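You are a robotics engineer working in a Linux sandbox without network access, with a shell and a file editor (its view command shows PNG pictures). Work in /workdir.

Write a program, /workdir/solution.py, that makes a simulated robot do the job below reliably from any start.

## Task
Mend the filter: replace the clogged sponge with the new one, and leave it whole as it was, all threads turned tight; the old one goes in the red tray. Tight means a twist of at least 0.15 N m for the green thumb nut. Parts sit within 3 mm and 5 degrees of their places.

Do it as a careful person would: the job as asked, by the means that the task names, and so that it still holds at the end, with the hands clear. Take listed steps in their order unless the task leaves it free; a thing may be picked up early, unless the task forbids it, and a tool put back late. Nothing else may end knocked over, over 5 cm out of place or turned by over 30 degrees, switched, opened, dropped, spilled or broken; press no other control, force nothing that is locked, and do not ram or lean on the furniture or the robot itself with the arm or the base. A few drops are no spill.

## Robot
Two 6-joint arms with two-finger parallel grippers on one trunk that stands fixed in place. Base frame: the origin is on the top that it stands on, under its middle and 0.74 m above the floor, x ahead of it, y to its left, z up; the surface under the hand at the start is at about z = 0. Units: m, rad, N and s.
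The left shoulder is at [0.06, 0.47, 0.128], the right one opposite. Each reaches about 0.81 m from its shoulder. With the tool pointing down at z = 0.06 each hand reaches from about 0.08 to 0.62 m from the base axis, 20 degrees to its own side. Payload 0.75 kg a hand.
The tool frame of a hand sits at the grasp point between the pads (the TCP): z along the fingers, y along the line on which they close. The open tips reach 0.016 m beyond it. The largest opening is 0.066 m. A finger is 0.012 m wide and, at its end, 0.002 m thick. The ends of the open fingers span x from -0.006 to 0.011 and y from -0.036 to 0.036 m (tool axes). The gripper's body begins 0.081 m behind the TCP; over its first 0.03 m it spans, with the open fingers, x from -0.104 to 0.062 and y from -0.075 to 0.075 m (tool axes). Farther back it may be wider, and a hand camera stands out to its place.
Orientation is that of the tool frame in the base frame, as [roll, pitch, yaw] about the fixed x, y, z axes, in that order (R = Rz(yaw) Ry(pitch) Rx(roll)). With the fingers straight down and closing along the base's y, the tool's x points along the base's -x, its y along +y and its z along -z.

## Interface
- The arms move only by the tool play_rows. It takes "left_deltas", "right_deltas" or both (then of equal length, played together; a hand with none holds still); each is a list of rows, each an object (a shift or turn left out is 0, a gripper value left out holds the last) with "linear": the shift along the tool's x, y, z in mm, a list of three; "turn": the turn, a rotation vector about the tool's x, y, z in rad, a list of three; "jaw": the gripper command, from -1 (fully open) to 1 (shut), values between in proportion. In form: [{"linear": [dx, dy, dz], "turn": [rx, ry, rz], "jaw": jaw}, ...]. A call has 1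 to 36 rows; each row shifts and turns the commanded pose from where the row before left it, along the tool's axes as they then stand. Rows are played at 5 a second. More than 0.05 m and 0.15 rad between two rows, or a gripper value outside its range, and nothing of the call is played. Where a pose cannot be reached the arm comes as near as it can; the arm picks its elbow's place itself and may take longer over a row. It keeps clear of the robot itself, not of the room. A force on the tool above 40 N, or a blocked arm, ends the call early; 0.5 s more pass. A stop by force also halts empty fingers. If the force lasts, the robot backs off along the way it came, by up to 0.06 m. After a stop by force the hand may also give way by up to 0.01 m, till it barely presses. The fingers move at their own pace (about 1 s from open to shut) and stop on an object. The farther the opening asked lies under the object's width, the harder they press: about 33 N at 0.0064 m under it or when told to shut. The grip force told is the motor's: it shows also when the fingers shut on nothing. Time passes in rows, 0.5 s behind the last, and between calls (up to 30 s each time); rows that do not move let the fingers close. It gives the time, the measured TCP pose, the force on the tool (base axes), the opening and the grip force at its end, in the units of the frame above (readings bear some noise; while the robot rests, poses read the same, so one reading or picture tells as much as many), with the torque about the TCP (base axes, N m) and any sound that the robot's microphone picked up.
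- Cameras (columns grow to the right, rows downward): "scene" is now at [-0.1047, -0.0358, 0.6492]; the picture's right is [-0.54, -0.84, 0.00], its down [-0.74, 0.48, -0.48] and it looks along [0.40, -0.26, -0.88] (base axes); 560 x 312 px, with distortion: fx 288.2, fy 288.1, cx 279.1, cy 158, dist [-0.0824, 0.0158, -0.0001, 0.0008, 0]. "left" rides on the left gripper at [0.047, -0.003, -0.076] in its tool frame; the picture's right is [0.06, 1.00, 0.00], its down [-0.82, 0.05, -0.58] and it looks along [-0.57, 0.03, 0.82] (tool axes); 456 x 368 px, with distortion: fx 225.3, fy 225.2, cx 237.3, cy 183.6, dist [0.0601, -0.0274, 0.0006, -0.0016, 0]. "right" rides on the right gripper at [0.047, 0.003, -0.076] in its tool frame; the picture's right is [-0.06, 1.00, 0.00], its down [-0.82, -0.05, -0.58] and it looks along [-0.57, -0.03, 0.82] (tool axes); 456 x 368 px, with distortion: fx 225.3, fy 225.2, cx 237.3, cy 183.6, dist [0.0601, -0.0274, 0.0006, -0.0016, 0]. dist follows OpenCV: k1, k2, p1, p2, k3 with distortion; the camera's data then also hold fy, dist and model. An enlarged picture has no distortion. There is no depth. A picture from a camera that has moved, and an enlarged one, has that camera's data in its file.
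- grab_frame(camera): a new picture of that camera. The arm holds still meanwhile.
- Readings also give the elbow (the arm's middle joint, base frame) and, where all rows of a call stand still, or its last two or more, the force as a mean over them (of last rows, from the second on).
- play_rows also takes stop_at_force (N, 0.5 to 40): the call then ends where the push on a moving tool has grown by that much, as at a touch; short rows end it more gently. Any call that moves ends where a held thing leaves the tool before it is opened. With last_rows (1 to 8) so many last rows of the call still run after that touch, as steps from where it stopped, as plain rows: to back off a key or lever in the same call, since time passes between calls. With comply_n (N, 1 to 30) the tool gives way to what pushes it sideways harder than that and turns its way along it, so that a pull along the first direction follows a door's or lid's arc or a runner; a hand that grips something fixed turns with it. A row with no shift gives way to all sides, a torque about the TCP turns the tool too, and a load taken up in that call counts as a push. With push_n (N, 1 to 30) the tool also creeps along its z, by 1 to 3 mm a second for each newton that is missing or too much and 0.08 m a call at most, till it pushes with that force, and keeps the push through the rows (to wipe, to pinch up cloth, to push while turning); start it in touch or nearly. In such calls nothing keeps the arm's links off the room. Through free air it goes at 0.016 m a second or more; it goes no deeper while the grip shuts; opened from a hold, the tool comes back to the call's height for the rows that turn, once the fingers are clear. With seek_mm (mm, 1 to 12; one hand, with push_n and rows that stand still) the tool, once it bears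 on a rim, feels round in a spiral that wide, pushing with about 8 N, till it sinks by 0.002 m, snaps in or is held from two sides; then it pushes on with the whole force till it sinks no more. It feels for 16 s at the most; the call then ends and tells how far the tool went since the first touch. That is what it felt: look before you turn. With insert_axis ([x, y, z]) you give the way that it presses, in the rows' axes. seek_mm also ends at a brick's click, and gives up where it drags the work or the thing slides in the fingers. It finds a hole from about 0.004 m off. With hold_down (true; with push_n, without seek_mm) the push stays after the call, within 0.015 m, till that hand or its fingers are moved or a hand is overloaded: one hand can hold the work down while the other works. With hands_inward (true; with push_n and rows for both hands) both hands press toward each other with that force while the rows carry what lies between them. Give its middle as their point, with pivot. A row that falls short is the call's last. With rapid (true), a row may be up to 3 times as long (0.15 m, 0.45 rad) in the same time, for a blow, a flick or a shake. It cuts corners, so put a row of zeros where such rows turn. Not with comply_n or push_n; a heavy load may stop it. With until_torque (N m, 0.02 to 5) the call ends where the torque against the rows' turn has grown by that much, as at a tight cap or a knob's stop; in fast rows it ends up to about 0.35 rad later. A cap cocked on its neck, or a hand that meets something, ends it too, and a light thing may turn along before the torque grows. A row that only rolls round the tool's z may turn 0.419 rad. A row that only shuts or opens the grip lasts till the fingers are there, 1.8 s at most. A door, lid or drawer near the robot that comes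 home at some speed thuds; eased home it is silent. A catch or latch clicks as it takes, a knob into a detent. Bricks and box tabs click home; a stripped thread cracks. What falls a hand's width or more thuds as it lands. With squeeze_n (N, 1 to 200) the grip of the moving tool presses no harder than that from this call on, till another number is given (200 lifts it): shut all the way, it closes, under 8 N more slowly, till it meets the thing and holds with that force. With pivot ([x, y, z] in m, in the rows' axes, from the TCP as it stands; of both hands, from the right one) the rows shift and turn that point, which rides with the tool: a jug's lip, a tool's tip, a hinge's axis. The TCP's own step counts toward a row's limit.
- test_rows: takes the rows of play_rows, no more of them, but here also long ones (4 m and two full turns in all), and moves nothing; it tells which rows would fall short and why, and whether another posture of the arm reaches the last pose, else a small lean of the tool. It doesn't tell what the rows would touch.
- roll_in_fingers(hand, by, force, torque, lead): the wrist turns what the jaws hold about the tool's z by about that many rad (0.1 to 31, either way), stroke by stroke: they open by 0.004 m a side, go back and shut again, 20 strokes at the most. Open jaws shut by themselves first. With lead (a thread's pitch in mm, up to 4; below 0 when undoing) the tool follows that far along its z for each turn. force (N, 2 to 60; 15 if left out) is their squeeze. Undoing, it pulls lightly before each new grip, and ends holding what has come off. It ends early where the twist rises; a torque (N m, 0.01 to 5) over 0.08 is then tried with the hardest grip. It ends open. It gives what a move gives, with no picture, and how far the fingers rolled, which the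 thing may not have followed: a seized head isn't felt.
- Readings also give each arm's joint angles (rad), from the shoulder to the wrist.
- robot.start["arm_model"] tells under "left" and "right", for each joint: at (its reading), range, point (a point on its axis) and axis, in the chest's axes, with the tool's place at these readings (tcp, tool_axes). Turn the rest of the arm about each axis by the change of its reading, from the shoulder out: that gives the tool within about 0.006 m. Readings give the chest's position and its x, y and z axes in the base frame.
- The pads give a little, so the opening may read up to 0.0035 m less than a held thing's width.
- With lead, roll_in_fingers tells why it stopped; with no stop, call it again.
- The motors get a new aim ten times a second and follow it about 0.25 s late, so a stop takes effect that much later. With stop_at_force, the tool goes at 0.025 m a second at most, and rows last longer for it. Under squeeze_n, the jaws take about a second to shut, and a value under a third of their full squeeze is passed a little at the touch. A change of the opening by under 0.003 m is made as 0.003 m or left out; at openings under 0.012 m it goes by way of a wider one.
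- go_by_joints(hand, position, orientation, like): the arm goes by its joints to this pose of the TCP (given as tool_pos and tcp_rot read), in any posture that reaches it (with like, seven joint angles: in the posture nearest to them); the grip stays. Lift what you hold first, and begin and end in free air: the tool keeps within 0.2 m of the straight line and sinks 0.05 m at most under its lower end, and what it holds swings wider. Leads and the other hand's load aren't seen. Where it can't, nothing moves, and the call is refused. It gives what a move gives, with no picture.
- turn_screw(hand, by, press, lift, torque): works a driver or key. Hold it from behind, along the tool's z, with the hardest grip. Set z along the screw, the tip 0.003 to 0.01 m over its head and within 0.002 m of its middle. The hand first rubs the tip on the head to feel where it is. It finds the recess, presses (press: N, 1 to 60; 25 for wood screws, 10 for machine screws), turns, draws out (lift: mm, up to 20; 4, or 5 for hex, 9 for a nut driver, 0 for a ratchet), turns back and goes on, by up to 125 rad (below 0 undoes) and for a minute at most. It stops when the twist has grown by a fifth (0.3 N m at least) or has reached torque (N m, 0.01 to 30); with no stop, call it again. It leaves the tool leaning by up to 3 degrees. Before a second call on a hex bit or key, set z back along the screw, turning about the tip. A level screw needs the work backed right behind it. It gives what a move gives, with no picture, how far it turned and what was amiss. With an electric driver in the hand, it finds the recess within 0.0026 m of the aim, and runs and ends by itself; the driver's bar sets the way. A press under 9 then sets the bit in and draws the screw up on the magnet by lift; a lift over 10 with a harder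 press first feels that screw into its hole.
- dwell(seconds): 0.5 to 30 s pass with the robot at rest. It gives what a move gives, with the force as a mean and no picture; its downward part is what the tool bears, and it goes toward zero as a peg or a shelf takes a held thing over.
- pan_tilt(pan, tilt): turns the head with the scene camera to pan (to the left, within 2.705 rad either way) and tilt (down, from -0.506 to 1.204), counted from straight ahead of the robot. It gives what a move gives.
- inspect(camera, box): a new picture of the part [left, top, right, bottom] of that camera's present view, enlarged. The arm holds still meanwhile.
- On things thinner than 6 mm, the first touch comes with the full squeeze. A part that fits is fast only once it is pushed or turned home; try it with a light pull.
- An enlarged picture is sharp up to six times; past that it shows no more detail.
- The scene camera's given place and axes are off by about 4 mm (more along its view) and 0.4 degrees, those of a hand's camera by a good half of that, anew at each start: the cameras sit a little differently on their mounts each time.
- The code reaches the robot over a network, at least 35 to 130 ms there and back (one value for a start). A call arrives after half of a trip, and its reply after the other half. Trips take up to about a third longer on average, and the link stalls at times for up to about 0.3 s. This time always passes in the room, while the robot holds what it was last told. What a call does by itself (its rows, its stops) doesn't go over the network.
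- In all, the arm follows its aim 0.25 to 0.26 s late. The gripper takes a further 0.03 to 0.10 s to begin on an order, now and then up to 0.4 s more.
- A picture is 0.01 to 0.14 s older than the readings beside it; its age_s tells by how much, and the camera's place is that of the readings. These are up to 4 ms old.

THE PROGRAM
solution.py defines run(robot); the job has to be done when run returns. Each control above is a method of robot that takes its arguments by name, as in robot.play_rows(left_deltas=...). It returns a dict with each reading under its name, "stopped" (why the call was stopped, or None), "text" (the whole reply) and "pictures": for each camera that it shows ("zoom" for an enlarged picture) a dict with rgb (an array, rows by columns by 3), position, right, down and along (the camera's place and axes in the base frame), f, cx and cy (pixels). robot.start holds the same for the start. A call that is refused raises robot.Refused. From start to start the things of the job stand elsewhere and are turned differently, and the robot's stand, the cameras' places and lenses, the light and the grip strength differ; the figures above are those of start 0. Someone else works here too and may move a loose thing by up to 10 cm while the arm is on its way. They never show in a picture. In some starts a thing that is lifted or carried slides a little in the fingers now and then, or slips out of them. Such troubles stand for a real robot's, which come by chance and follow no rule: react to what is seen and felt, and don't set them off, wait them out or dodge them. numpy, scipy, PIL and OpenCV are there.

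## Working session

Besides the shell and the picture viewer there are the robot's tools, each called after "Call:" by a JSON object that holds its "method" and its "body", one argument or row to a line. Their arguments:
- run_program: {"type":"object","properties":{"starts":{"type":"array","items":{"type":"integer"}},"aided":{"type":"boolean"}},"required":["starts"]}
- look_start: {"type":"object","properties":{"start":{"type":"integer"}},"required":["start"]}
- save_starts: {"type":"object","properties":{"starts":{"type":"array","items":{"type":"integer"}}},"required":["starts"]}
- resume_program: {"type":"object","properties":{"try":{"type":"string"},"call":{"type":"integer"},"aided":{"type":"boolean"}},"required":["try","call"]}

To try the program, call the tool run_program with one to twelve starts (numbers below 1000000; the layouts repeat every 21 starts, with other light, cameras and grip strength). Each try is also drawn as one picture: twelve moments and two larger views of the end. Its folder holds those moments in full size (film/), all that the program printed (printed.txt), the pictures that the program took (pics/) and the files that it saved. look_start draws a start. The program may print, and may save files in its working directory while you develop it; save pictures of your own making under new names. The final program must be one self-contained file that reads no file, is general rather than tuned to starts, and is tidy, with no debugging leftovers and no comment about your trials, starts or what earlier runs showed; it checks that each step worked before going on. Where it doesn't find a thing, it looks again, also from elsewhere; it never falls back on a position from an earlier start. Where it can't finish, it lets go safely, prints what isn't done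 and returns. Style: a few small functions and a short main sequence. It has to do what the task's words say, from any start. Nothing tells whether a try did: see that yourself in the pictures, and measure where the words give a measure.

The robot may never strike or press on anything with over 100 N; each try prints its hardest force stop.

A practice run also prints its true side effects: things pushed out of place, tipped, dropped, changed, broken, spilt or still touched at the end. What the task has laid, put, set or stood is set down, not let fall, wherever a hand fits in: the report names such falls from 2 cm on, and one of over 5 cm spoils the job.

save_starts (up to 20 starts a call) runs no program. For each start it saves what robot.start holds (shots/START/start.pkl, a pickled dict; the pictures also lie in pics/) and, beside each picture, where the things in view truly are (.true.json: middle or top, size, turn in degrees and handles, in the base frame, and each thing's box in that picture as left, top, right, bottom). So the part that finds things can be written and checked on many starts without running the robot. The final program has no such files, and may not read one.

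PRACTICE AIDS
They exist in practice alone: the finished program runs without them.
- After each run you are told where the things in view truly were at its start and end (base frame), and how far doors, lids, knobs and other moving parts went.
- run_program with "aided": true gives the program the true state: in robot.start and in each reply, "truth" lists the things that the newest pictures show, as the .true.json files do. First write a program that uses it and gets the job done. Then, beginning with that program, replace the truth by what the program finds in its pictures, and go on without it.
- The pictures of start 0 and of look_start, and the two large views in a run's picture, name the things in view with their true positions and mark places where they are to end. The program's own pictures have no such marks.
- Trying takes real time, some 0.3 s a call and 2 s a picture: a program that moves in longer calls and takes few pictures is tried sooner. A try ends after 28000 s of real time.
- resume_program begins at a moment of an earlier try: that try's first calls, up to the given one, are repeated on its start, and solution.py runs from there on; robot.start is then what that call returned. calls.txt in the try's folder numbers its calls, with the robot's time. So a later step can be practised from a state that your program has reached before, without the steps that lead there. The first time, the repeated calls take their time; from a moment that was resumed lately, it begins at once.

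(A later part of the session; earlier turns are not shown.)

View /workdir/pics/m.png

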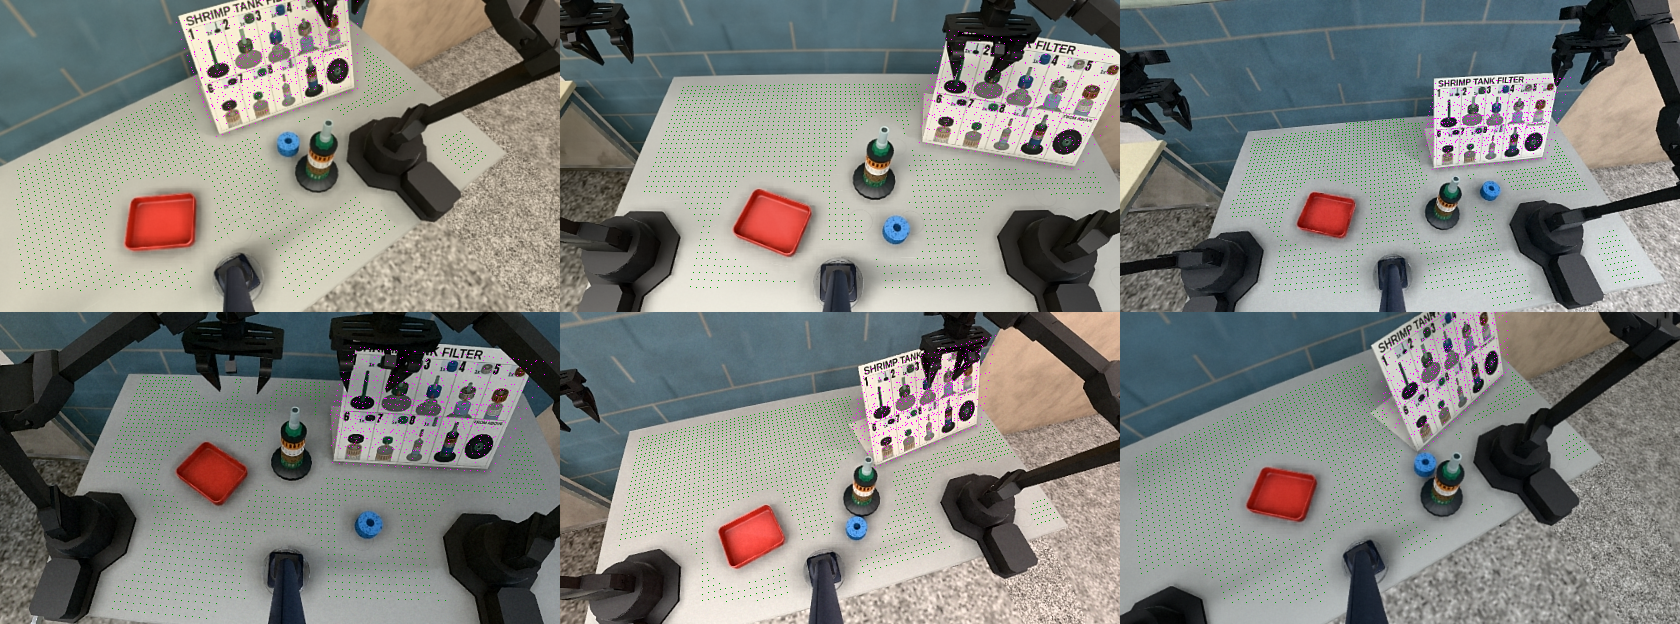

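```bash
cd /workdir && ls -la . src dev && cat src/a_head.py src/b_vision.py
```

```text
.:
total 72
drwxr-xr-x  8 agent agent  4096 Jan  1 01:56 .
drwxr-xr-x 22 root  root   4096 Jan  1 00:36 ..
drwxr-xr-x  2 agent agent  4096 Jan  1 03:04 dev
drwxr-xr-x  2 agent agent  4096 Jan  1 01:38 pics
drwxr-xr-x 23 agent agent  4096 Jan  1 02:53 runs
drwxr-xr-x 22 agent agent  4096 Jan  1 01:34 shots
-rw-r--r--  1 agent agent 38112 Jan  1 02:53 solution.py
drwxr-xr-x  2 agent agent  4096 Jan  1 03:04 src
drwxr-xr-x  3 agent agent  4096 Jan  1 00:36 start0

dev:
total 120
drwxr-xr-x 2 agent agent 4096 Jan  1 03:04 .
drwxr-xr-x 8 agent agent 4096 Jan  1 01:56 ..
-rw-r--r-- 1 agent agent 7832 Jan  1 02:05 c_arm_old.py
-rw-r--r-- 1 agent agent 1089 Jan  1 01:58 e0.py
-rw-r--r-- 1 agent agent 2974 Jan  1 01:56 e1.py
-rw-r--r-- 1 agent agent 1346 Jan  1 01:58 e2.py
-rw-r--r-- 1 agent agent 1599 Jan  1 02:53 e3.py
-rw-r--r-- 1 agent agent  912 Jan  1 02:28 e4.py
-rw-r--r-- 1 agent agent 2246 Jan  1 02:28 hook.py
-rw-r--r-- 1 agent agent 5343 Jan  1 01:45 lib0.py
-rwxr-xr-x 1 agent agent  117 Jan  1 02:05 mk.sh
-rw-r--r-- 1 agent agent 1070 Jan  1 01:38 mont.py
-rw-r--r-- 1 agent agent  989 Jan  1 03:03 off.py
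-rw-r--r-- 1 agent agent  653 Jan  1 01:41 t1.py
-rw-r--r-- 1 agent agent 1323 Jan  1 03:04 t10.py
-rw-r--r-- 1 agent agent  890 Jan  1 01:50 t2.py
-rw-r--r-- 1 agent agent  973 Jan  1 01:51 t3.py
-rw-r--r-- 1 agent agent 1214 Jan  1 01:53 t4.py
-rw-r--r-- 1 agent agent 2726 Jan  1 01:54 t5.py
-rw-r--r-- 1 agent agent 1663 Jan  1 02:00 t6.py
-rw-r--r-- 1 agent agent 1752 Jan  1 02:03 t7.py
-rw-r--r-- 1 agent agent 1279 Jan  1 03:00 t8.py
-rw-r--r-- 1 agent agent 1092 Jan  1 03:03 t9.py
-rw-r--r-- 1 agent agent 6900 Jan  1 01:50 vis0.py
-rw-r--r-- 1 agent agent 3866 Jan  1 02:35 x0.py
-rw-r--r-- 1 agent agent 4462 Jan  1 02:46 x1.py

src:
total 52
drwxr-xr-x 2 agent agent  4096 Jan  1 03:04 .
drwxr-xr-x 8 agent agent  4096 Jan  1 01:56 ..
-rw-r--r-- 1 agent agent  3362 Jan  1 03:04 a_head.py
-rw-r--r-- 1 agent agent 12810 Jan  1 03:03 b_vision.py
-rw-r--r-- 1 agent agent  4297 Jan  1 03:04 c_scene.py
-rw-r--r-- 1 agent agent  9072 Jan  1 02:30 d_arm.py
-rw-r--r-- 1 agent agent  3183 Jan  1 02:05 e_plan.py
"""Replace the clogged sponge of the filter and put the filter together again."""
import itertools

import cv2
import numpy as np
from scipy.spatial.distance import cdist
from scipy.spatial.transform import Rotation

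MM = 0.001
UP = np.array([0.0, 0.0, 1.0])


class Trouble(Exception):
    """A step that could not be finished."""


def unit(v):
    return v / np.maximum(np.linalg.norm(v, axis=-1, keepdims=True), 1e-12)


def turn(vector):
    return cv2.Rodrigues(np.asarray(vector, float))[0]


def turn_of(matrix):
    return Rotation.from_matrix(matrix).as_rotvec()


def swing(a, b):
    """The smallest rotation that takes direction a to direction b."""
    axis = np.cross(a, b)
    if np.linalg.norm(axis) < 1e-9:
        axis = 1e-9 * unit(np.cross(a, [0.3, 1, 0.1]))
    return turn(unit(axis) * np.arctan2(np.linalg.norm(axis), a @ b))


def angle(a, b):
    return np.degrees(np.arccos(np.clip(a @ b, -1, 1)))


def hand_axes(heading, lean, up=UP):
    """Tool axes with the fingers leaning from straight down toward the heading."""
    return swing(UP, up) @ turn([0, 0, heading]) @ turn([0, -np.radians(lean), 0]) @ np.diag([-1.0, 1, -1])


# ---------------------------------------------------------------- shapes

def tint(*rgb):
    """A colour as a direction in log RGB, where a camera's cast and exposure cancel across an edge."""
    return unit(np.log(rgb) - np.log(rgb).mean())


PALE, DARK = np.zeros(3), -unit(np.ones(3))
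GREEN, ORANGE, BROWN, BLUE = tint(30, 130, 85), tint(220, 120, 20), tint(110, 75, 35), tint(40, 130, 220)


def drums(*rows):
    """Coaxial cylinders given as (radius, bottom, top, tint) in mm."""
    return [(radius * MM, low * MM, high * MM, colour) for radius, low, high, colour in rows]



def basket(colour):
    return drums((28, 0, 26, colour), (25, 26, 26.05, DARK), (11, 26, 26.1, colour), (9, 26, 26.15, DARK))


def ring(radius, height, hole, colour):
    return drums((radius, 0, height, colour), (hole, height, height + 0.1, DARK))


class Part:
    """A part of the filter: how high it sits, how high and with what leans of the hand it is pinched, and how it is gripped."""

    def __init__(self, name, shape, seat, pinch, leans, width, soft=False, rough=1.0):
        self.name, self.shape, self.leans, self.soft, self.rough = name, shape, leans, soft, rough
        self.seat, self.pinch, self.width = seat * MM, pinch * MM, width * MM
        self.height = max(high for _, _, high, _ in shape)

    def seated(self):
        return [(radius, low + self.seat, high + self.seat, colour) for radius, low, high, colour in self.shape]


OLD = Part("clogged sponge", ring(28, 35, 9, BROWN), 46, 20, (45, 55), 56, soft=True)
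NEW = Part("new sponge", ring(28, 35, 9, BLUE), 46, 20, (45, 55), 56, soft=True)
WHITE = Part("white basket", basket(PALE), 81, 15, (15, 30), 56)
CARBON = Part("orange basket", basket(ORANGE), 107, 15, (15, 30), 56)
COVER = Part("cover", ring(29, 10, 9, DARK), 133, 8, (15, 30), 58)
NUT = Part("thumb nut", ring(17, 14, 7.5, GREEN), 143, 9, (0,), 37, rough=2.5)
PIPE = Part("outlet pipe", drums((11, 0, 12, PALE), (9, 16, 50, PALE), (6, 50, 50.1, DARK)), 161, 29, (15, 30), 18)
STAND = drums((53, 0, 8, DARK), (7, 46, 160, GREEN), (6.3, 160, 170.5, GREEN), (4.4, 172, 172.1, DARK))
GRAVEL = drums((28, 20, 46, GREEN))
ROD_TOP, THREAD_TOP, PITCH = 172 * MM, 153 * MM, 1.5 * MM

# ---------------------------------------------------------------- seeing

class View:
    """A picture with its camera, whose given place is corrected by a rotation and a shift."""

    def __init__(self, picture, rotation=np.eye(3), shift=0.0):
        self.rgb = picture["rgb"].astype(np.float32)
        self.size = np.array(self.rgb.shape[1::-1])
        self.eye = rotation @ picture["position"] + shift
        self.axes = np.array([picture["right"], picture["down"], picture["along"]]) @ rotation.T
        self.f = picture["f"]
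        self.lens = np.array([[self.f, 0, picture["cx"]], [0, picture.get("fy", self.f), picture["cy"]], [0, 0, 1]])
        self.dist = np.array(picture.get("dist", np.zeros(5)), float)
        self.blurs = {}

    def blurred(self, width):
        width = round(width, 1)
        if width not in self.blurs:
            self.blurs[width] = cv2.GaussianBlur(self.rgb, (0, 0), width)
        return self.blurs[width]

    def project(self, points):
        local = (np.atleast_2d(points) - self.eye) @ self.axes.T
        x, y = (local[:, :2] / np.maximum(local[:, 2:], MM)).T
        k1, k2, p1, p2, k3 = self.dist
        r2 = np.minimum(x * x + y * y, 2.5)
        gain = 1 + k1 * r2 + k2 * r2 ** 2 + k3 * r2 ** 3
        bent = [x * gain + 2 * p1 * x * y + p2 * (r2 + 2 * x * x), y * gain + p1 * (r2 + 2 * y * y) + 2 * p2 * x * y]
        return np.column_stack(bent + [np.ones(len(x))]) @ self.lens[:2].T

    def rays(self, pixels):
        flat = cv2.undistortPoints(np.array(pixels, float).reshape(-1, 1, 2), self.lens, self.dist)[:, 0]
        return unit(np.column_stack([flat, np.ones(len(flat))]) @ self.axes)

    def on_level(self, pixels, height):
        rays = self.rays(pixels)
        return self.eye + rays * (height - self.eye[2]) / np.minimum(rays[:, 2:], -0.01)

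    def across(self, points, tangents):
        """Pixels of points on an edge, and the edge's normals in the picture."""
        pixels = self.project(points)
        along = unit(self.project(points + 1e-4 * tangents) - pixels)
        return pixels, along[:, ::-1] * [1, -1]

    def shows(self, points):
        pixels = self.project(points)
        ahead = (points - self.eye) @ self.axes[2] > 0.01
        return ahead & (pixels > 3).all(1) & (pixels < self.size - 4).all(1)


class Body:
    """A round thing: its drums, the middle of its bottom, its axis, and how a grip has squashed it."""

    def __init__(self, shape, foot, axis=UP, squash=np.eye(3)):
        self.shape, self.foot, self.axis, self.squash = shape, np.array(foot, float), np.array(axis, float), squash
        self.score = 0.0

    def at(self, height):
        return self.foot + height * self.axis

    def middle(self):
        return self.at(np.mean([(low + high) / 2 for _, low, high, _ in self.shape]))

    def frame(self):
        return self.squash @ swing(UP, self.axis)

    def moved(self, shift, rotation=np.eye(3), about=None):
        about = self.middle() if about is None else about
        return Body(self.shape, about + shift + rotation @ (self.foot - about), rotation @ self.axis, rotation @ self.squash @ rotation.T)

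    def skin(self, margin=0.0):
        """Points all over the body's flanks."""
        points = [(radius * np.cos(a), radius * np.sin(a), z) for radius, low, high in np.array([row[:3] for row in self.shape]) + [margin, -margin, margin]
                  for z in np.linspace(low, high, int(1.9 + (high - low) * 60)) for a in np.linspace(0, 2 * np.pi, int(6 + radius * 400))]
        return np.array(points) @ self.frame().T + self.foot

    def hit(self, eye, rays):
        """Distance to the body along each ray, and the tint met there."""
        inward = np.linalg.inv(self.frame())
        start, rays = inward @ (eye - self.foot), rays @ inward.T
        nearest, tints = np.full(len(rays), np.inf), np.zeros((len(rays), 3))
        a, b = (rays[:, :2] ** 2).sum(1) + 1e-12, rays[:, :2] @ start[:2]
        for radius, low, high, colour in self.shape:
            square = b * b - a * (start[:2] @ start[:2] - radius ** 2)
            root = np.sqrt(np.maximum(square, 0))
            caps = np.array([low - start[2], high - start[2]])[:, None] / (rays[:, 2] + 1e-12)
            enter, leave = np.maximum((-b - root) / a, caps.min(0)), np.minimum((-b + root) / a, caps.max(0))
            met = (square > 0) & (enter <= leave) & (enter > 0) & (enter < nearest)
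            nearest[met], tints[met] = enter[met], colour
        return nearest, tints

    def hides(self, eye, points):
        return self.hit(eye, unit(points - eye))[0] < np.linalg.norm(points - eye, axis=1)

    def outline(self, view):
        """Points on the rims and flanks that the body does not hide itself, their normals and colour steps."""
        frame = self.frame()
        eye = np.linalg.solve(frame, view.eye - self.foot)
        points, tangents = [], []
        for radius, low, high, _ in self.shape:
            a = np.linspace(0, 2 * np.pi, int(16 + radius * 2000), endpoint=False)
            for z in [low, high] if high - low > MM else [high]:
                points.append(np.column_stack([radius * np.cos(a), radius * np.sin(a), z + 0 * a]))
                tangents.append(np.column_stack([-np.sin(a), np.cos(a), 0 * a]))
            z = np.arange(low + MM, high - 0.9 * MM, 2 * MM)
            spread = np.arccos(min(1, radius / (np.hypot(*eye[:2]) + 1e-9)))
            for a in np.arctan2(eye[1], eye[0]) + np.array([-spread, spread]):
                points.append(np.column_stack([0 * z + radius * np.cos(a), 0 * z + radius * np.sin(a), z]))
                tangents.append(np.tile(UP, (len(z), 1)))
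        points = np.vstack(points) @ frame.T + self.foot
        pixels, normals = view.across(points, np.vstack(tangents) @ frame.T)
        distance = np.linalg.norm(points - view.eye, axis=1)
        aside = normals * (0.7 * MM * view.f / distance)[:, None]
        (far_a, tint_a), (far_b, tint_b) = [self.hit(view.eye, view.rays(pixels + k * aside)) for k in (1, -1)]
        seen = np.maximum(far_a, far_b) > distance - 3 * MM
        return points[seen], normals[seen], unit(tint_a - tint_b)[seen]


class Fingers:
    """The two fingers of a hand, to calibrate its camera and to know what they hide."""
    EDGES = [((-1.6, 0, 14), (-11.8, 0, -45), 30), ((5, 0, 15.7), (0, 0, 15.7), 12), ((10.5, 41.8, -25), (7.2, 10.4, 12), 25)]

    def __init__(self, foot, axes, opening):
        self.foot, self.axes, self.opening, self.axis = foot, axes, opening, axes[:, 2]

    def middle(self):
        return self.foot

    def moved(self, shift, rotation=np.eye(3)):
        return Fingers(self.foot + shift, rotation @ self.axes, self.opening)

    def hides(self, eye, points):
        line = eye + (points - eye)[:, None] * np.linspace(0.02, 0.99, 90)[:, None]
        x, y, z = np.moveaxis((line - self.foot) @ self.axes, -1, 0)
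        back, out = 0.017 - z, np.abs(y) - self.opening / 2
        return ((back > 0) & (out > -MM) & (out < 0.009 + 0.85 * back) & (np.abs(x - 0.002) < 0.005 + 0.17 * back)).any(1)

    def outline(self, view):
        points = np.vstack([np.linspace(a, b, n) for a, b, n in self.EDGES]) * MM + [0, self.opening / 2, 0]
        tangents = np.vstack([np.tile(np.subtract(b, a), (n, 1)) for a, b, n in self.EDGES])
        points = np.vstack([points, points * [1, -1, 1]]) @ self.axes.T + self.foot
        tangents = unit(np.vstack([tangents, tangents * [-1, 1, -1]])) @ self.axes.T
        return points, view.across(points, tangents)[1], np.tile(DARK, (len(points), 1))


def visible_outline(view, body, screens):
    points, normals, steps = body.outline(view)
    seen = view.shows(points)
    for screen in screens:
        seen &= ~screen.hides(view.eye, points)
    return points[seen], normals[seen], steps[seen]


def pick(image, pixels):
    pixels = pixels.astype(np.float32)
    return cv2.remap(image, pixels[..., 0], pixels[..., 1], cv2.INTER_LINEAR, borderMode=cv2.BORDER_REPLICATE)


def edge_match(one_side, other_side, steps):
    """From 0 to 1, how much the colours across an edge differ in the expected way."""
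    change = np.log((one_side + 12) / (other_side + 12))
    expected = np.maximum((change * steps[:, None]).sum(-1), 0)
    size = np.where(steps.any(1)[:, None], expected, 0.6 * np.linalg.norm(change, axis=-1))
    return size / (size + 0.15)


def pixels_per_mm(view, body):
    return view.f * MM / max(0.03, (body.middle() - view.eye) @ view.axes[2])


def agreement(view, body, screens, shifts, blur=0.7):
    """For each small shift of the body, how well its outline then meets the picture's edges."""
    points, normals, steps = [x[::2] for x in visible_outline(view, body, screens)]
    if len(points) < 8:
        return np.zeros(len(shifts))
    scale, pixels = pixels_per_mm(view, body), view.project(points)
    image = view.blurred(max(0.6, blur * scale))
    slopes = np.stack([view.project(points + MM * way) - pixels for way in np.eye(3)], 1) / MM
    pixels, aside = pixels[:, None] + shifts @ slopes, normals[:, None] * max(1.2, 1.7 * blur * scale)
    return edge_match(pick(image, pixels + aside), pick(image, pixels - aside), steps).mean(0)


def square(reach, step):
    side = np.arange(-reach, reach + 1e-6, step)
    return np.stack(np.meshgrid(side, side), -1).reshape(-1, 2)


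def sweep(view, body, screens, reach, height):
    """The body at the place within reach where its outline meets the picture's edges best."""
    sight = unit(body.middle() - view.eye)
    across = square(reach, max(MM, reach / 20)) @ swing(UP, sight)[:, :2].T
    shifts = np.vstack([across + depth * sight for depth in np.linspace(-1, 1, 5) * reach])
    unlikely = (shifts ** 2 / np.array([reach, reach, max(height, reach / 3)]) ** 2).sum(1)
    return body.moved(shifts[np.argmax(agreement(view, body, screens, shifts) * (1 - 0.1 * unlikely) - 1e-6 * unlikely)])


def nearest_edges(view, pixels, normals, steps, window, scale):
    """Offset in mm to the best edge along each normal, and how good that edge is."""
    image = view.blurred(max(0.6, 0.15 * window * scale))
    offsets = np.linspace(-1, 1, 31) * max(2, window * scale)
    line = pixels[:, None] + offsets[:, None] * normals[:, None]
    aside = normals[:, None] * max(0.7, 0.25 * window * scale)
    a, b = pick(image, line + aside), pick(image, line - aside)
    contrast = np.linalg.norm(a - b, axis=-1)
    before, here, after = contrast[:, :-2], contrast[:, 1:-1], contrast[:, 2:]
    worth = (edge_match(a, b, steps) * (1 - 0.4 * (offsets / offsets[-1]) ** 2))[:, 1:-1] * (here >= before) * (here > after)
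    peaks = offsets[1:-1] + (offsets[1] - offsets[0]) * 0.5 * (before - after) / np.minimum(before - 2 * here + after, -1e-6)
    best = np.arange(len(pixels)), worth.argmax(1)
    return np.clip(peaks[best], offsets[0], offsets[-1]) / scale, worth[best]


def fit(view, guess, screens=(), reach=0.008, height=None, lean=3.0, rough=1.0):
    """The body moved onto the picture's edges; its score is the share of its outline that was found.

    The guess may be off by `reach`, in height by `height` and in lean by `lean` degrees; its outline is true to `rough` mm.
    """
    height = height or reach
    body = sweep(view, guess, screens, reach, height)
    prior = np.diag(1 / np.r_[reach, reach, height, np.radians([lean, lean])] ** 2)
    for window in np.maximum((3, 2.5, 2, 1.5, 1.2, 1, 1), rough):
        points, normals, steps = visible_outline(view, body, screens)
        if len(points) < 15:
            body.score = 0.0
            return body
        scale, pixels, sides = pixels_per_mm(view, body), view.project(points), swing(UP, body.axis)[:, :2]
        offsets, worth = nearest_edges(view, pixels, normals, steps, window, scale)
        motions = list(np.eye(3)) + [np.cross(side, points - body.middle()) for side in sides.T]
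        slopes = np.column_stack([((view.project(points + 1e-5 * m) - pixels) * normals).sum(1) for m in motions]) / (1e-5 * scale)
        back = np.r_[guess.middle() - body.middle(), np.cross(body.axis, guess.axis) @ sides]
        change = np.zeros(5)
        for _ in range(5):
            weights = 4 * worth / (1 + ((offsets - slopes @ change) / (0.25 * window)) ** 2)
            change = np.linalg.solve(slopes.T @ (slopes * weights[:, None]) + prior, slopes.T @ (weights * offsets) + prior @ back)
        body = body.moved(change[:3], turn(sides @ change[3:]))
    body.score = np.mean((np.abs(offsets - slopes @ change) < max(0.5 * rough, 0.7 / scale)) & (worth > 0.2))
    return body



def frame_around(view, points):
    """The box of the picture that holds the points."""
    pixels = view.project(points)
    low = np.clip(pixels.min(0), 0, view.size - 50)
    return [*low.tolist(), *np.clip(pixels.max(0), low + 50, view.size).tolist()]
```

```bash
cd /workdir && cat src/c_scene.py src/d_arm.py src/e_plan.py
```

```text
# ---------------------------------------------------------------- the table from above

CELL = 0.0025
TABLE = np.stack(np.meshgrid(np.arange(-0.1, 0.6, CELL), np.arange(-0.7, 0.7, CELL), indexing="ij"), -1)
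TRAY_SIZE, TRAY_FLOOR = np.array([0.148, 0.178]), 0.004


def plan(view, height=0.0):
    """The picture laid onto the table's cells, as log colours relative to the table's own; zero where it shows none."""
    points = np.dstack([TABLE, np.full(TABLE.shape[:2], height)]).reshape(-1, 3)
    colours = np.log(pick(view.blurred(0.7), view.project(points).reshape(TABLE.shape)) + 12)
    shown = view.shows(points).reshape(TABLE.shape[:2])
    middle = shown & (np.linalg.norm(TABLE - [0.22, 0], axis=2) < 0.28)
    return (colours - np.median(colours[middle], 0)) * shown[..., None]


def bare_spots(view):
    """Places where the picture shows nothing but table all around."""
    colours = plan(view)
    relief = np.linalg.norm(colours - cv2.blur(colours, (7, 7)), axis=2)
    bare = colours.any(2) & (np.linalg.norm(colours, axis=2) < 0.6) & (cv2.blur(relief, (7, 7)) < 0.07)
    wide = cv2.distanceTransform(bare.astype(np.uint8), cv2.DIST_L2, 5) * CELL > 0.035
    spots = TABLE[::6, ::6][wide[::6, ::6]]
    return np.column_stack([spots, np.zeros(len(spots))])


def block(middle, yaw, xs, ys, zs):
    """Points that fill a box which is turned about the upright."""
    sides = [np.linspace(low, high, int((high - low) / 0.02) + 2) for low, high in (xs, ys, zs)]
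    return np.stack(np.meshgrid(*sides), -1).reshape(-1, 3) @ turn([0, 0, yaw]).T + np.r_[middle[:2], 0]


def find_leaflet(view):
    """Points that fill the standing leaflet, found by its long bright lower edge with print behind it; None if not seen."""
    light, best = plan(view).mean(2), (0.03, None, None)
    for yaw in range(-60, 61, 2):
        warp = cv2.getRotationMatrix2D((light.shape[1] / 2, light.shape[0] / 2), yaw, 1) + [[0, 0, 50], [0, 0, 200]]
        image = cv2.warpAffine(light, warp, (light.shape[1] + 100, light.shape[0] + 400))
        edge = cv2.blur(np.clip((np.roll(image, -2, 0) - np.roll(image, 2, 0)) / 0.06, -1, 1), (168, 1))
        inked = cv2.blur((np.abs(image - cv2.blur(image, (15, 15))) > 0.12).astype(np.float32), (152, 30))
        score = edge * np.clip(np.roll(inked, -22, 0) - np.roll(inked, 17, 0), 0, 1)
        row, column = np.unravel_index(score.argmax(), score.shape)
        if score.max() > best[0]:
            best = score.max(), TABLE[0, 0] + CELL * (cv2.invertAffineTransform(warp) @ [column, row, 1])[::-1], -np.radians(yaw)
    if best[1] is None:
        return None
    return np.vstack([block(best[1], best[2], (0.45 * z - 0.005, 0.2 - 0.2 * z), (-0.22, 0.22), (z, z))[::2] for z in np.linspace(0, 0.27, 12)])


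def find_tray(view):
    """The middle and yaw of the red tray, or None if it is not seen whole."""
    colours = plan(view, 0.022)
    red = (colours[..., 0] - colours[..., 1] > 0.6) & (colours[..., 1] - colours[..., 2] < 0.35)
    outlines = cv2.findContours(cv2.morphologyEx(red.astype(np.uint8), cv2.MORPH_OPEN, np.ones((3, 3))), cv2.RETR_EXTERNAL, cv2.CHAIN_APPROX_NONE)[0]
    pieces = [outline for outline in outlines if cv2.contourArea(outline) * CELL ** 2 > 0.001]
    if not pieces:
        return None
    corners = TABLE[0, 0] + CELL * cv2.boxPoints(cv2.minAreaRect(np.vstack(pieces)))[:, ::-1]
    short, long = sorted(np.diff(corners[:3], axis=0), key=np.linalg.norm)
    if np.abs(np.linalg.norm([short, long], axis=1) - TRAY_SIZE).max() > 0.02:
        return None
    return np.r_[corners.mean(0), TRAY_FLOOR], np.arctan2(short[1], short[0])


def likely_places(view, body, screens, taken):
    """The body at the places on the table where it matches the picture best, with how well; none is near a taken point."""
    shifts, found = np.pad(square(0.04, 0.004), ((0, 0), (0, 1))), []
    for x, y in TABLE[22::33, 22::33].reshape(-1, 2):
        tried = body.moved(np.array([x, y, 0]) - body.middle() * [1, 1, 0])
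        if view.shows(tried.middle()[None])[0]:
            scores = agreement(view, tried, screens, shifts, blur=1.5)
            scores[cdist(tried.middle()[:2] + shifts[:, :2], taken[:, :2]).min(1) < 0.012] = 0
            found.append((scores.max(), tried.moved(shifts[scores.argmax()])))
    return found


# ---------------------------------------------------------------- an arm

WIDEST = 0.066
HINGES = np.eye(3)[[2, 1, 1, 2, 1, 2]]
LINKS = np.array([[0, 0, 0], [0.06, 0, 0.3], [0, 0, 0], [0, 0, 0.3], [0, 0, 0], [0, 0, 0.2]])
LOWEST, HIGHEST = np.array([[-2.6, -1.6, 0.25, -2.8, 0.3, -2.8], [2.6, 1.15, 2.9, 2.8, 2.12, 2.8]])
# Balls (x, y, z, radius in mm) that cover the gripper with its camera, and one finger from its inner face outward.
HAND = np.array([(44, 9, -92, 23), (44, -9, -92, 23), (40, 0, -120, 25), (0, 0, -104, 24), (0, 32, -104, 25), (0, -32, -104, 25),
                 (0, 58, -102, 23), (0, -58, -102, 23), (-42, 0, -120, 24), (-88, 0, -112, 32), (0, 0, -150, 42)])
FINGER = np.array([(2, 4, 10, 6), (2, 11, -3, 10), (2, 18, -21, 14), (0, 25, -45, 17), (0, 25, -70, 19)])


class Arm:
    """One arm. It moves in spite of its joints' friction and learns by sight how far their readings are off."""

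    def __init__(self, robot, side):
        self.robot, self.side = robot, side
        self.shoulder = np.add(robot.start["arm_model"][side]["point"][1], robot.start["chest position"])
        self.offsets, self.anchor = np.zeros(6), np.zeros(2)
        self.doubt = np.diag(np.r_[np.radians([0.8, 0.8, 0.8, 2, 2, 2]), 1, 1] ** 2)
        self.read(robot.start)
        self.aim = self.resting_aim()
        self.home, self.load = self.q, None
        self.first_picture, self.first_pose = robot.start["pictures"][side], self.told
        self.mount_error = np.zeros(3)

    def chain(self, q):
        """The tool's place and axes, and each joint's place and axis."""
        pos, axes, pivots, hinges = self.shoulder, np.eye(3), [], []
        for amount, hinge, link in zip(q, HINGES, LINKS):
            pivots.append(pos)
            hinges.append(axes @ hinge)
            axes = axes @ turn(hinge * amount)
            pos = pos + axes @ link
        return pos, axes, np.array(pivots), np.array(hinges)

    def joints_for(self, pos, axes):
        """Joint angles for a tool pose, with the elbow up and the wrist bent down."""
        wrist = pos - axes @ LINKS[5] - self.shoulder
        span, upper, fore = np.linalg.norm([wrist, LINKS[1], LINKS[3]], axis=1)
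        heading, dip = np.arctan2(wrist[1], wrist[0]), np.arccos(wrist[2] / span)
        above, below = [np.arccos(np.clip((span ** 2 + a * a - b * b) / (2 * span * a), -1, 1)) for a, b in ((upper, fore), (fore, upper))]
        rest = turn([0, -dip - below, 0]) @ turn([0, 0, -heading]) @ axes
        crank = np.arctan2(LINKS[1, 0], LINKS[1, 2])
        return np.array([heading, dip - above - crank, above + below + crank,
                         np.arctan2(rest[1, 2], rest[0, 2]), np.arccos(np.clip(rest[2, 2], -1, 1)), np.arctan2(rest[2, 1], -rest[2, 0])])

    def reaches(self, q):
        return bool(((q > LOWEST) & (q < HIGHEST)).all() and q[2] > 0.5)

    def balls(self, q, opening=None):
        """Centres and radii of balls that cover the arm and what it carries."""
        pos, axes, pivots, _ = self.chain(q)
        finger = FINGER * MM + [0, (opening or self.opening) / 2, 0, 0]
        local = np.vstack([HAND * MM, finger, finger * [1, -1, 1, 1]])
        if self.load:
            local = np.vstack([local] + [np.r_[point, 0] for point in self.load.skin()[::3]])
        links = np.vstack([np.linspace(pivots[1], pivots[2], 6)[2:-1], np.linspace(pivots[2], pivots[4], 8)])
        return np.vstack([local[:, :3] @ axes.T + pos, links]), np.r_[local[:, 3], np.full(len(links), 0.045)]

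    def friction(self, q):
        """How far each joint trails its command while it moves, and how far gravity pulls it."""
        out = np.linalg.norm((self.chain(q)[2][4] - self.shoulder)[:2])
        return np.array([3.3, 4 + 33 * out, 7.3, 3.5, 4.8, 3.3]) * MM, np.array([0, 62 * out, -30 * out, 0, 20 * out, 0]) * MM

    def resting_aim(self):
        return self.chain(self.q - self.offsets - self.friction(self.q)[1])[:2]

    def read(self, reply):
        name, self.reply = self.side + "_", reply
        self.told = np.array(reply[name + "tool_pos"]), Rotation.from_euler("xyz", reply[name + "tcp_rot"]).as_matrix()
        self.opening, self.force = reply[name + "gripper_width"], np.array(reply[name + "ft_force"])
        self.q = self.joints_for(*self.told) + self.offsets
        self.pos, self.axes = self.chain(self.q)[:2]
        return reply

    def play(self, rows, **options):
        return self.read(self.robot.play_rows(**{self.side + "_deltas": rows}, **options))

    def follow(self, poses, **options):
        """Command these poses, one a row. Tells whether all were played."""
        for first in range(0, len(poses), 36):
            rows, (last_pos, last_axes) = [], self.aim
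            for pos, axes in poses[first:first + 36]:
                rows.append({"linear": ((pos - last_pos) @ last_axes / MM).tolist(), "turn": turn_of(last_axes.T @ axes).tolist()})
                last_pos, last_axes = pos, axes
            self.aim = last_pos, last_axes
            if self.play(rows, **options)["stopped"]:
                self.aim = self.resting_aim()
                return False
        return True

    def travel(self, path, relax=True, **options):
        """Go along joint angles, each joint's command leading it by its friction."""
        commands, ways = [], np.zeros(6)
        for before, q in zip(path, path[1:]):
            ways = np.where(np.abs(q - before) > MM / len(path), np.sign(q - before), ways)
            trail, pull = self.friction(q)
            commands.append(q - self.offsets - pull + ways * trail)
        commands += [commands[-1], commands[-1] - ways * trail] if relax else []
        done = self.follow([self.chain(q)[:2] for q in commands], **options)
        if done:
            pos, axes = self.chain(path[-1] - self.offsets)[:2]
            self.aim = self.aim[0] + 0.6 * np.clip(self.told[0] - pos, -0.01, 0.01), turn(0.6 * turn_of(self.told[1] @ axes.T)) @ self.aim[1]
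        return done

    def move(self, pos, axes=None, step=0.015, **options):
        """Go straight to a pose nearby."""
        rotation = np.zeros(3) if axes is None else turn_of(self.axes.T @ axes)
        count = int(1 + max(np.linalg.norm(pos - self.pos) / step, np.linalg.norm(rotation) / 0.06))
        path = [self.joints_for(self.pos + share * (pos - self.pos), self.axes @ turn(share * rotation)) for share in np.linspace(0, 1, count + 1)]
        return self.travel(path, **options)

    def settle(self, pos, axes, within=0.8 * MM, tries=6):
        for _ in range(tries):
            self.move(pos, axes, step=0.008)
            if np.linalg.norm(self.pos - pos) < within:
                break

    def grip(self, squeeze):
        self.play([{"jaw": 1}], squeeze_n=squeeze)
        return self.opening

    def open(self, width=WIDEST):
        self.play([{"jaw": max(-1, 1 - 2 * width / WIDEST)}])

    def fingers(self):
        return Fingers(self.pos, self.axes, self.opening)

    def view(self, picture, taken_at):
        """A picture that was taken at a pose as it was read, with the camera where it truly is now."""
        rotation = self.axes @ taken_at[1].T
        return View(picture, rotation, self.pos - rotation @ taken_at[0] + self.axes @ self.mount_error)

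    def look(self, *bodies, margin=0.012):
        """A picture from the hand, enlarged on the bodies if any are given."""
        if not bodies:
            return self.view(self.robot.grab_frame(camera=self.side)["pictures"][self.side], self.told)
        box = frame_around(self.view(self.first_picture, self.first_pose), np.vstack([body.skin(margin) for body in bodies]))
        return self.view(self.robot.inspect(camera=self.side, box=box)["pictures"]["zoom"], self.told)

    def calibrate(self):
        """Find how the camera truly sits from where the open fingers appear."""
        seen = fit(self.look(), self.fingers(), reach=0.008, lean=0.1)
        if seen.score > 0.6:
            self.mount_error = self.mount_error + (self.pos - seen.foot) @ self.axes
        return seen.score > 0.6

    def learn(self, stand, may_have_moved=MM):
        """Correct the joint offsets from a sight of the stand, which is upright on the table. Gives the stand as then placed."""
        pos, axes, pivots, hinges = self.chain(self.q)
        middle, height = stand.middle(), (stand.middle() - stand.foot) @ stand.axis
        slopes = np.block([[np.cross(hinges, middle - pivots).T, -np.eye(3, 2)], [np.cross(hinges, stand.axis).T[:2], np.zeros((2, 2))]])
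        miss = np.r_[np.r_[self.anchor, height] - middle, -stand.axis[:2]]
        self.doubt += np.diag([0.001] * 6 + [may_have_moved] * 2) ** 2
        gain = self.doubt @ slopes.T @ np.linalg.inv(slopes @ self.doubt @ slopes.T + np.diag([MM] * 3 + [0.008] * 2) ** 2)
        self.doubt -= gain @ slopes @ self.doubt
        self.offsets, self.anchor = np.split(np.r_[self.offsets, self.anchor] + gain @ miss, [6])
        self.read(self.reply)
        rotation = self.axes @ axes.T
        return stand.moved(self.pos + rotation @ (middle - pos) - middle, rotation)


# ---------------------------------------------------------------- planning

PAD = np.array([2.5, 0, 10]) * MM  # the middle of the fingertips, in the tool's axes


def room(arm, q, obstacles, opening=None):
    """How far each of the arm's balls keeps from the obstacles (centres, radii) and from the table."""
    centres, radii = arm.balls(q, opening)
    return np.minimum((cdist(centres, obstacles[0]) - obstacles[1]).min(1), centres[:, 2] + 0.01) - radii


def pinch_pose(point, heading, lean, up=UP):
    """The tool's place and axes with the fingertips at the point."""
    axes = hand_axes(heading, lean, up)
    return point - axes @ PAD, axes


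def best_heading(arm, points, lean, obstacles, opening=WIDEST):
    """The heading with which the fingertips reach all the points best, and its merit; below zero it will not do."""
    best = -1.0, 0.0
    for heading in np.radians(np.arange(0, 360, 10)):
        joints = [arm.joints_for(*pinch_pose(point, heading, lean)) for point in points]
        if all(map(arm.reaches, joints)) and np.ptp(joints, axis=0).max() < 1.2:
            clear = min(room(arm, q, obstacles, opening).min() for q in joints)
            strain = max(abs(q[3]) + 0.5 * abs(q[5]) + 3 * max(0, 0.7 - q[4]) + 3 * max(0, 0.8 - q[2]) for q in joints)
            best = max(best, (min(clear - 0.004, 0.03) / (1 + 0.3 * strain), heading))
    return best


def between(arm, corners):
    """Joint angles from corner to corner, in steps that fit a row."""
    path = [corners[0]]
    for a, b in zip(corners, corners[1:]):
        poses = [arm.chain(q)[:2] for q in np.linspace(a, b, 7)]
        longest = max(max(np.linalg.norm(p - r) / 0.022, np.linalg.norm(turn_of(s.T @ t)) / 0.08) for (p, s), (r, t) in zip(poses, poses[1:]))
        path += list(np.linspace(a, b, int(6 * longest) + 2)[1:])
    return path


def detours(arm, goal):
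    """Ways to a goal to try in turn: straight, over the top, then by chance corners."""
    yield [arm.q, goal]
    ends = [arm.chain(q)[:2] for q in (arm.q, goal)]
    for height in np.arange(0.1, 0.42, 0.04):
        yield [arm.q] + [arm.joints_for(np.r_[pos[:2], max(pos[2], height)], axes) for pos, axes in ends] + [goal]
    dice = np.random.default_rng(0)
    for spread in np.linspace(0.1, 0.6, 300):
        yield [arm.q] + [q + dice.normal([0, -spread / 2, 0, 0, 0, 0], spread * np.array([1, 1, 1, 0.3, 0.5, 0.3])) for q in (arm.q, goal)] + [goal]


def go(arm, goal, obstacles):
    """Take the arm to these joint angles by a way that keeps clear of the obstacles."""
    at_ends = np.minimum(room(arm, arm.q, obstacles), room(arm, goal, obstacles))
    for margin in (0.035, 0.015):
        needed = np.minimum(margin, 0.8 * at_ends - 2 * MM)
        for corners in detours(arm, goal):
            if all(map(arm.reaches, corners[1:-1])):
                path = between(arm, corners)
                if all((room(arm, q, obstacles) > needed).all() for q in path):
                    if not arm.travel(path):
                        raise Trouble(f"the {arm.side} arm was stopped on its way: {arm.reply['stopped']}")
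                    return
    raise Trouble(f"the {arm.side} arm has no free way")
```

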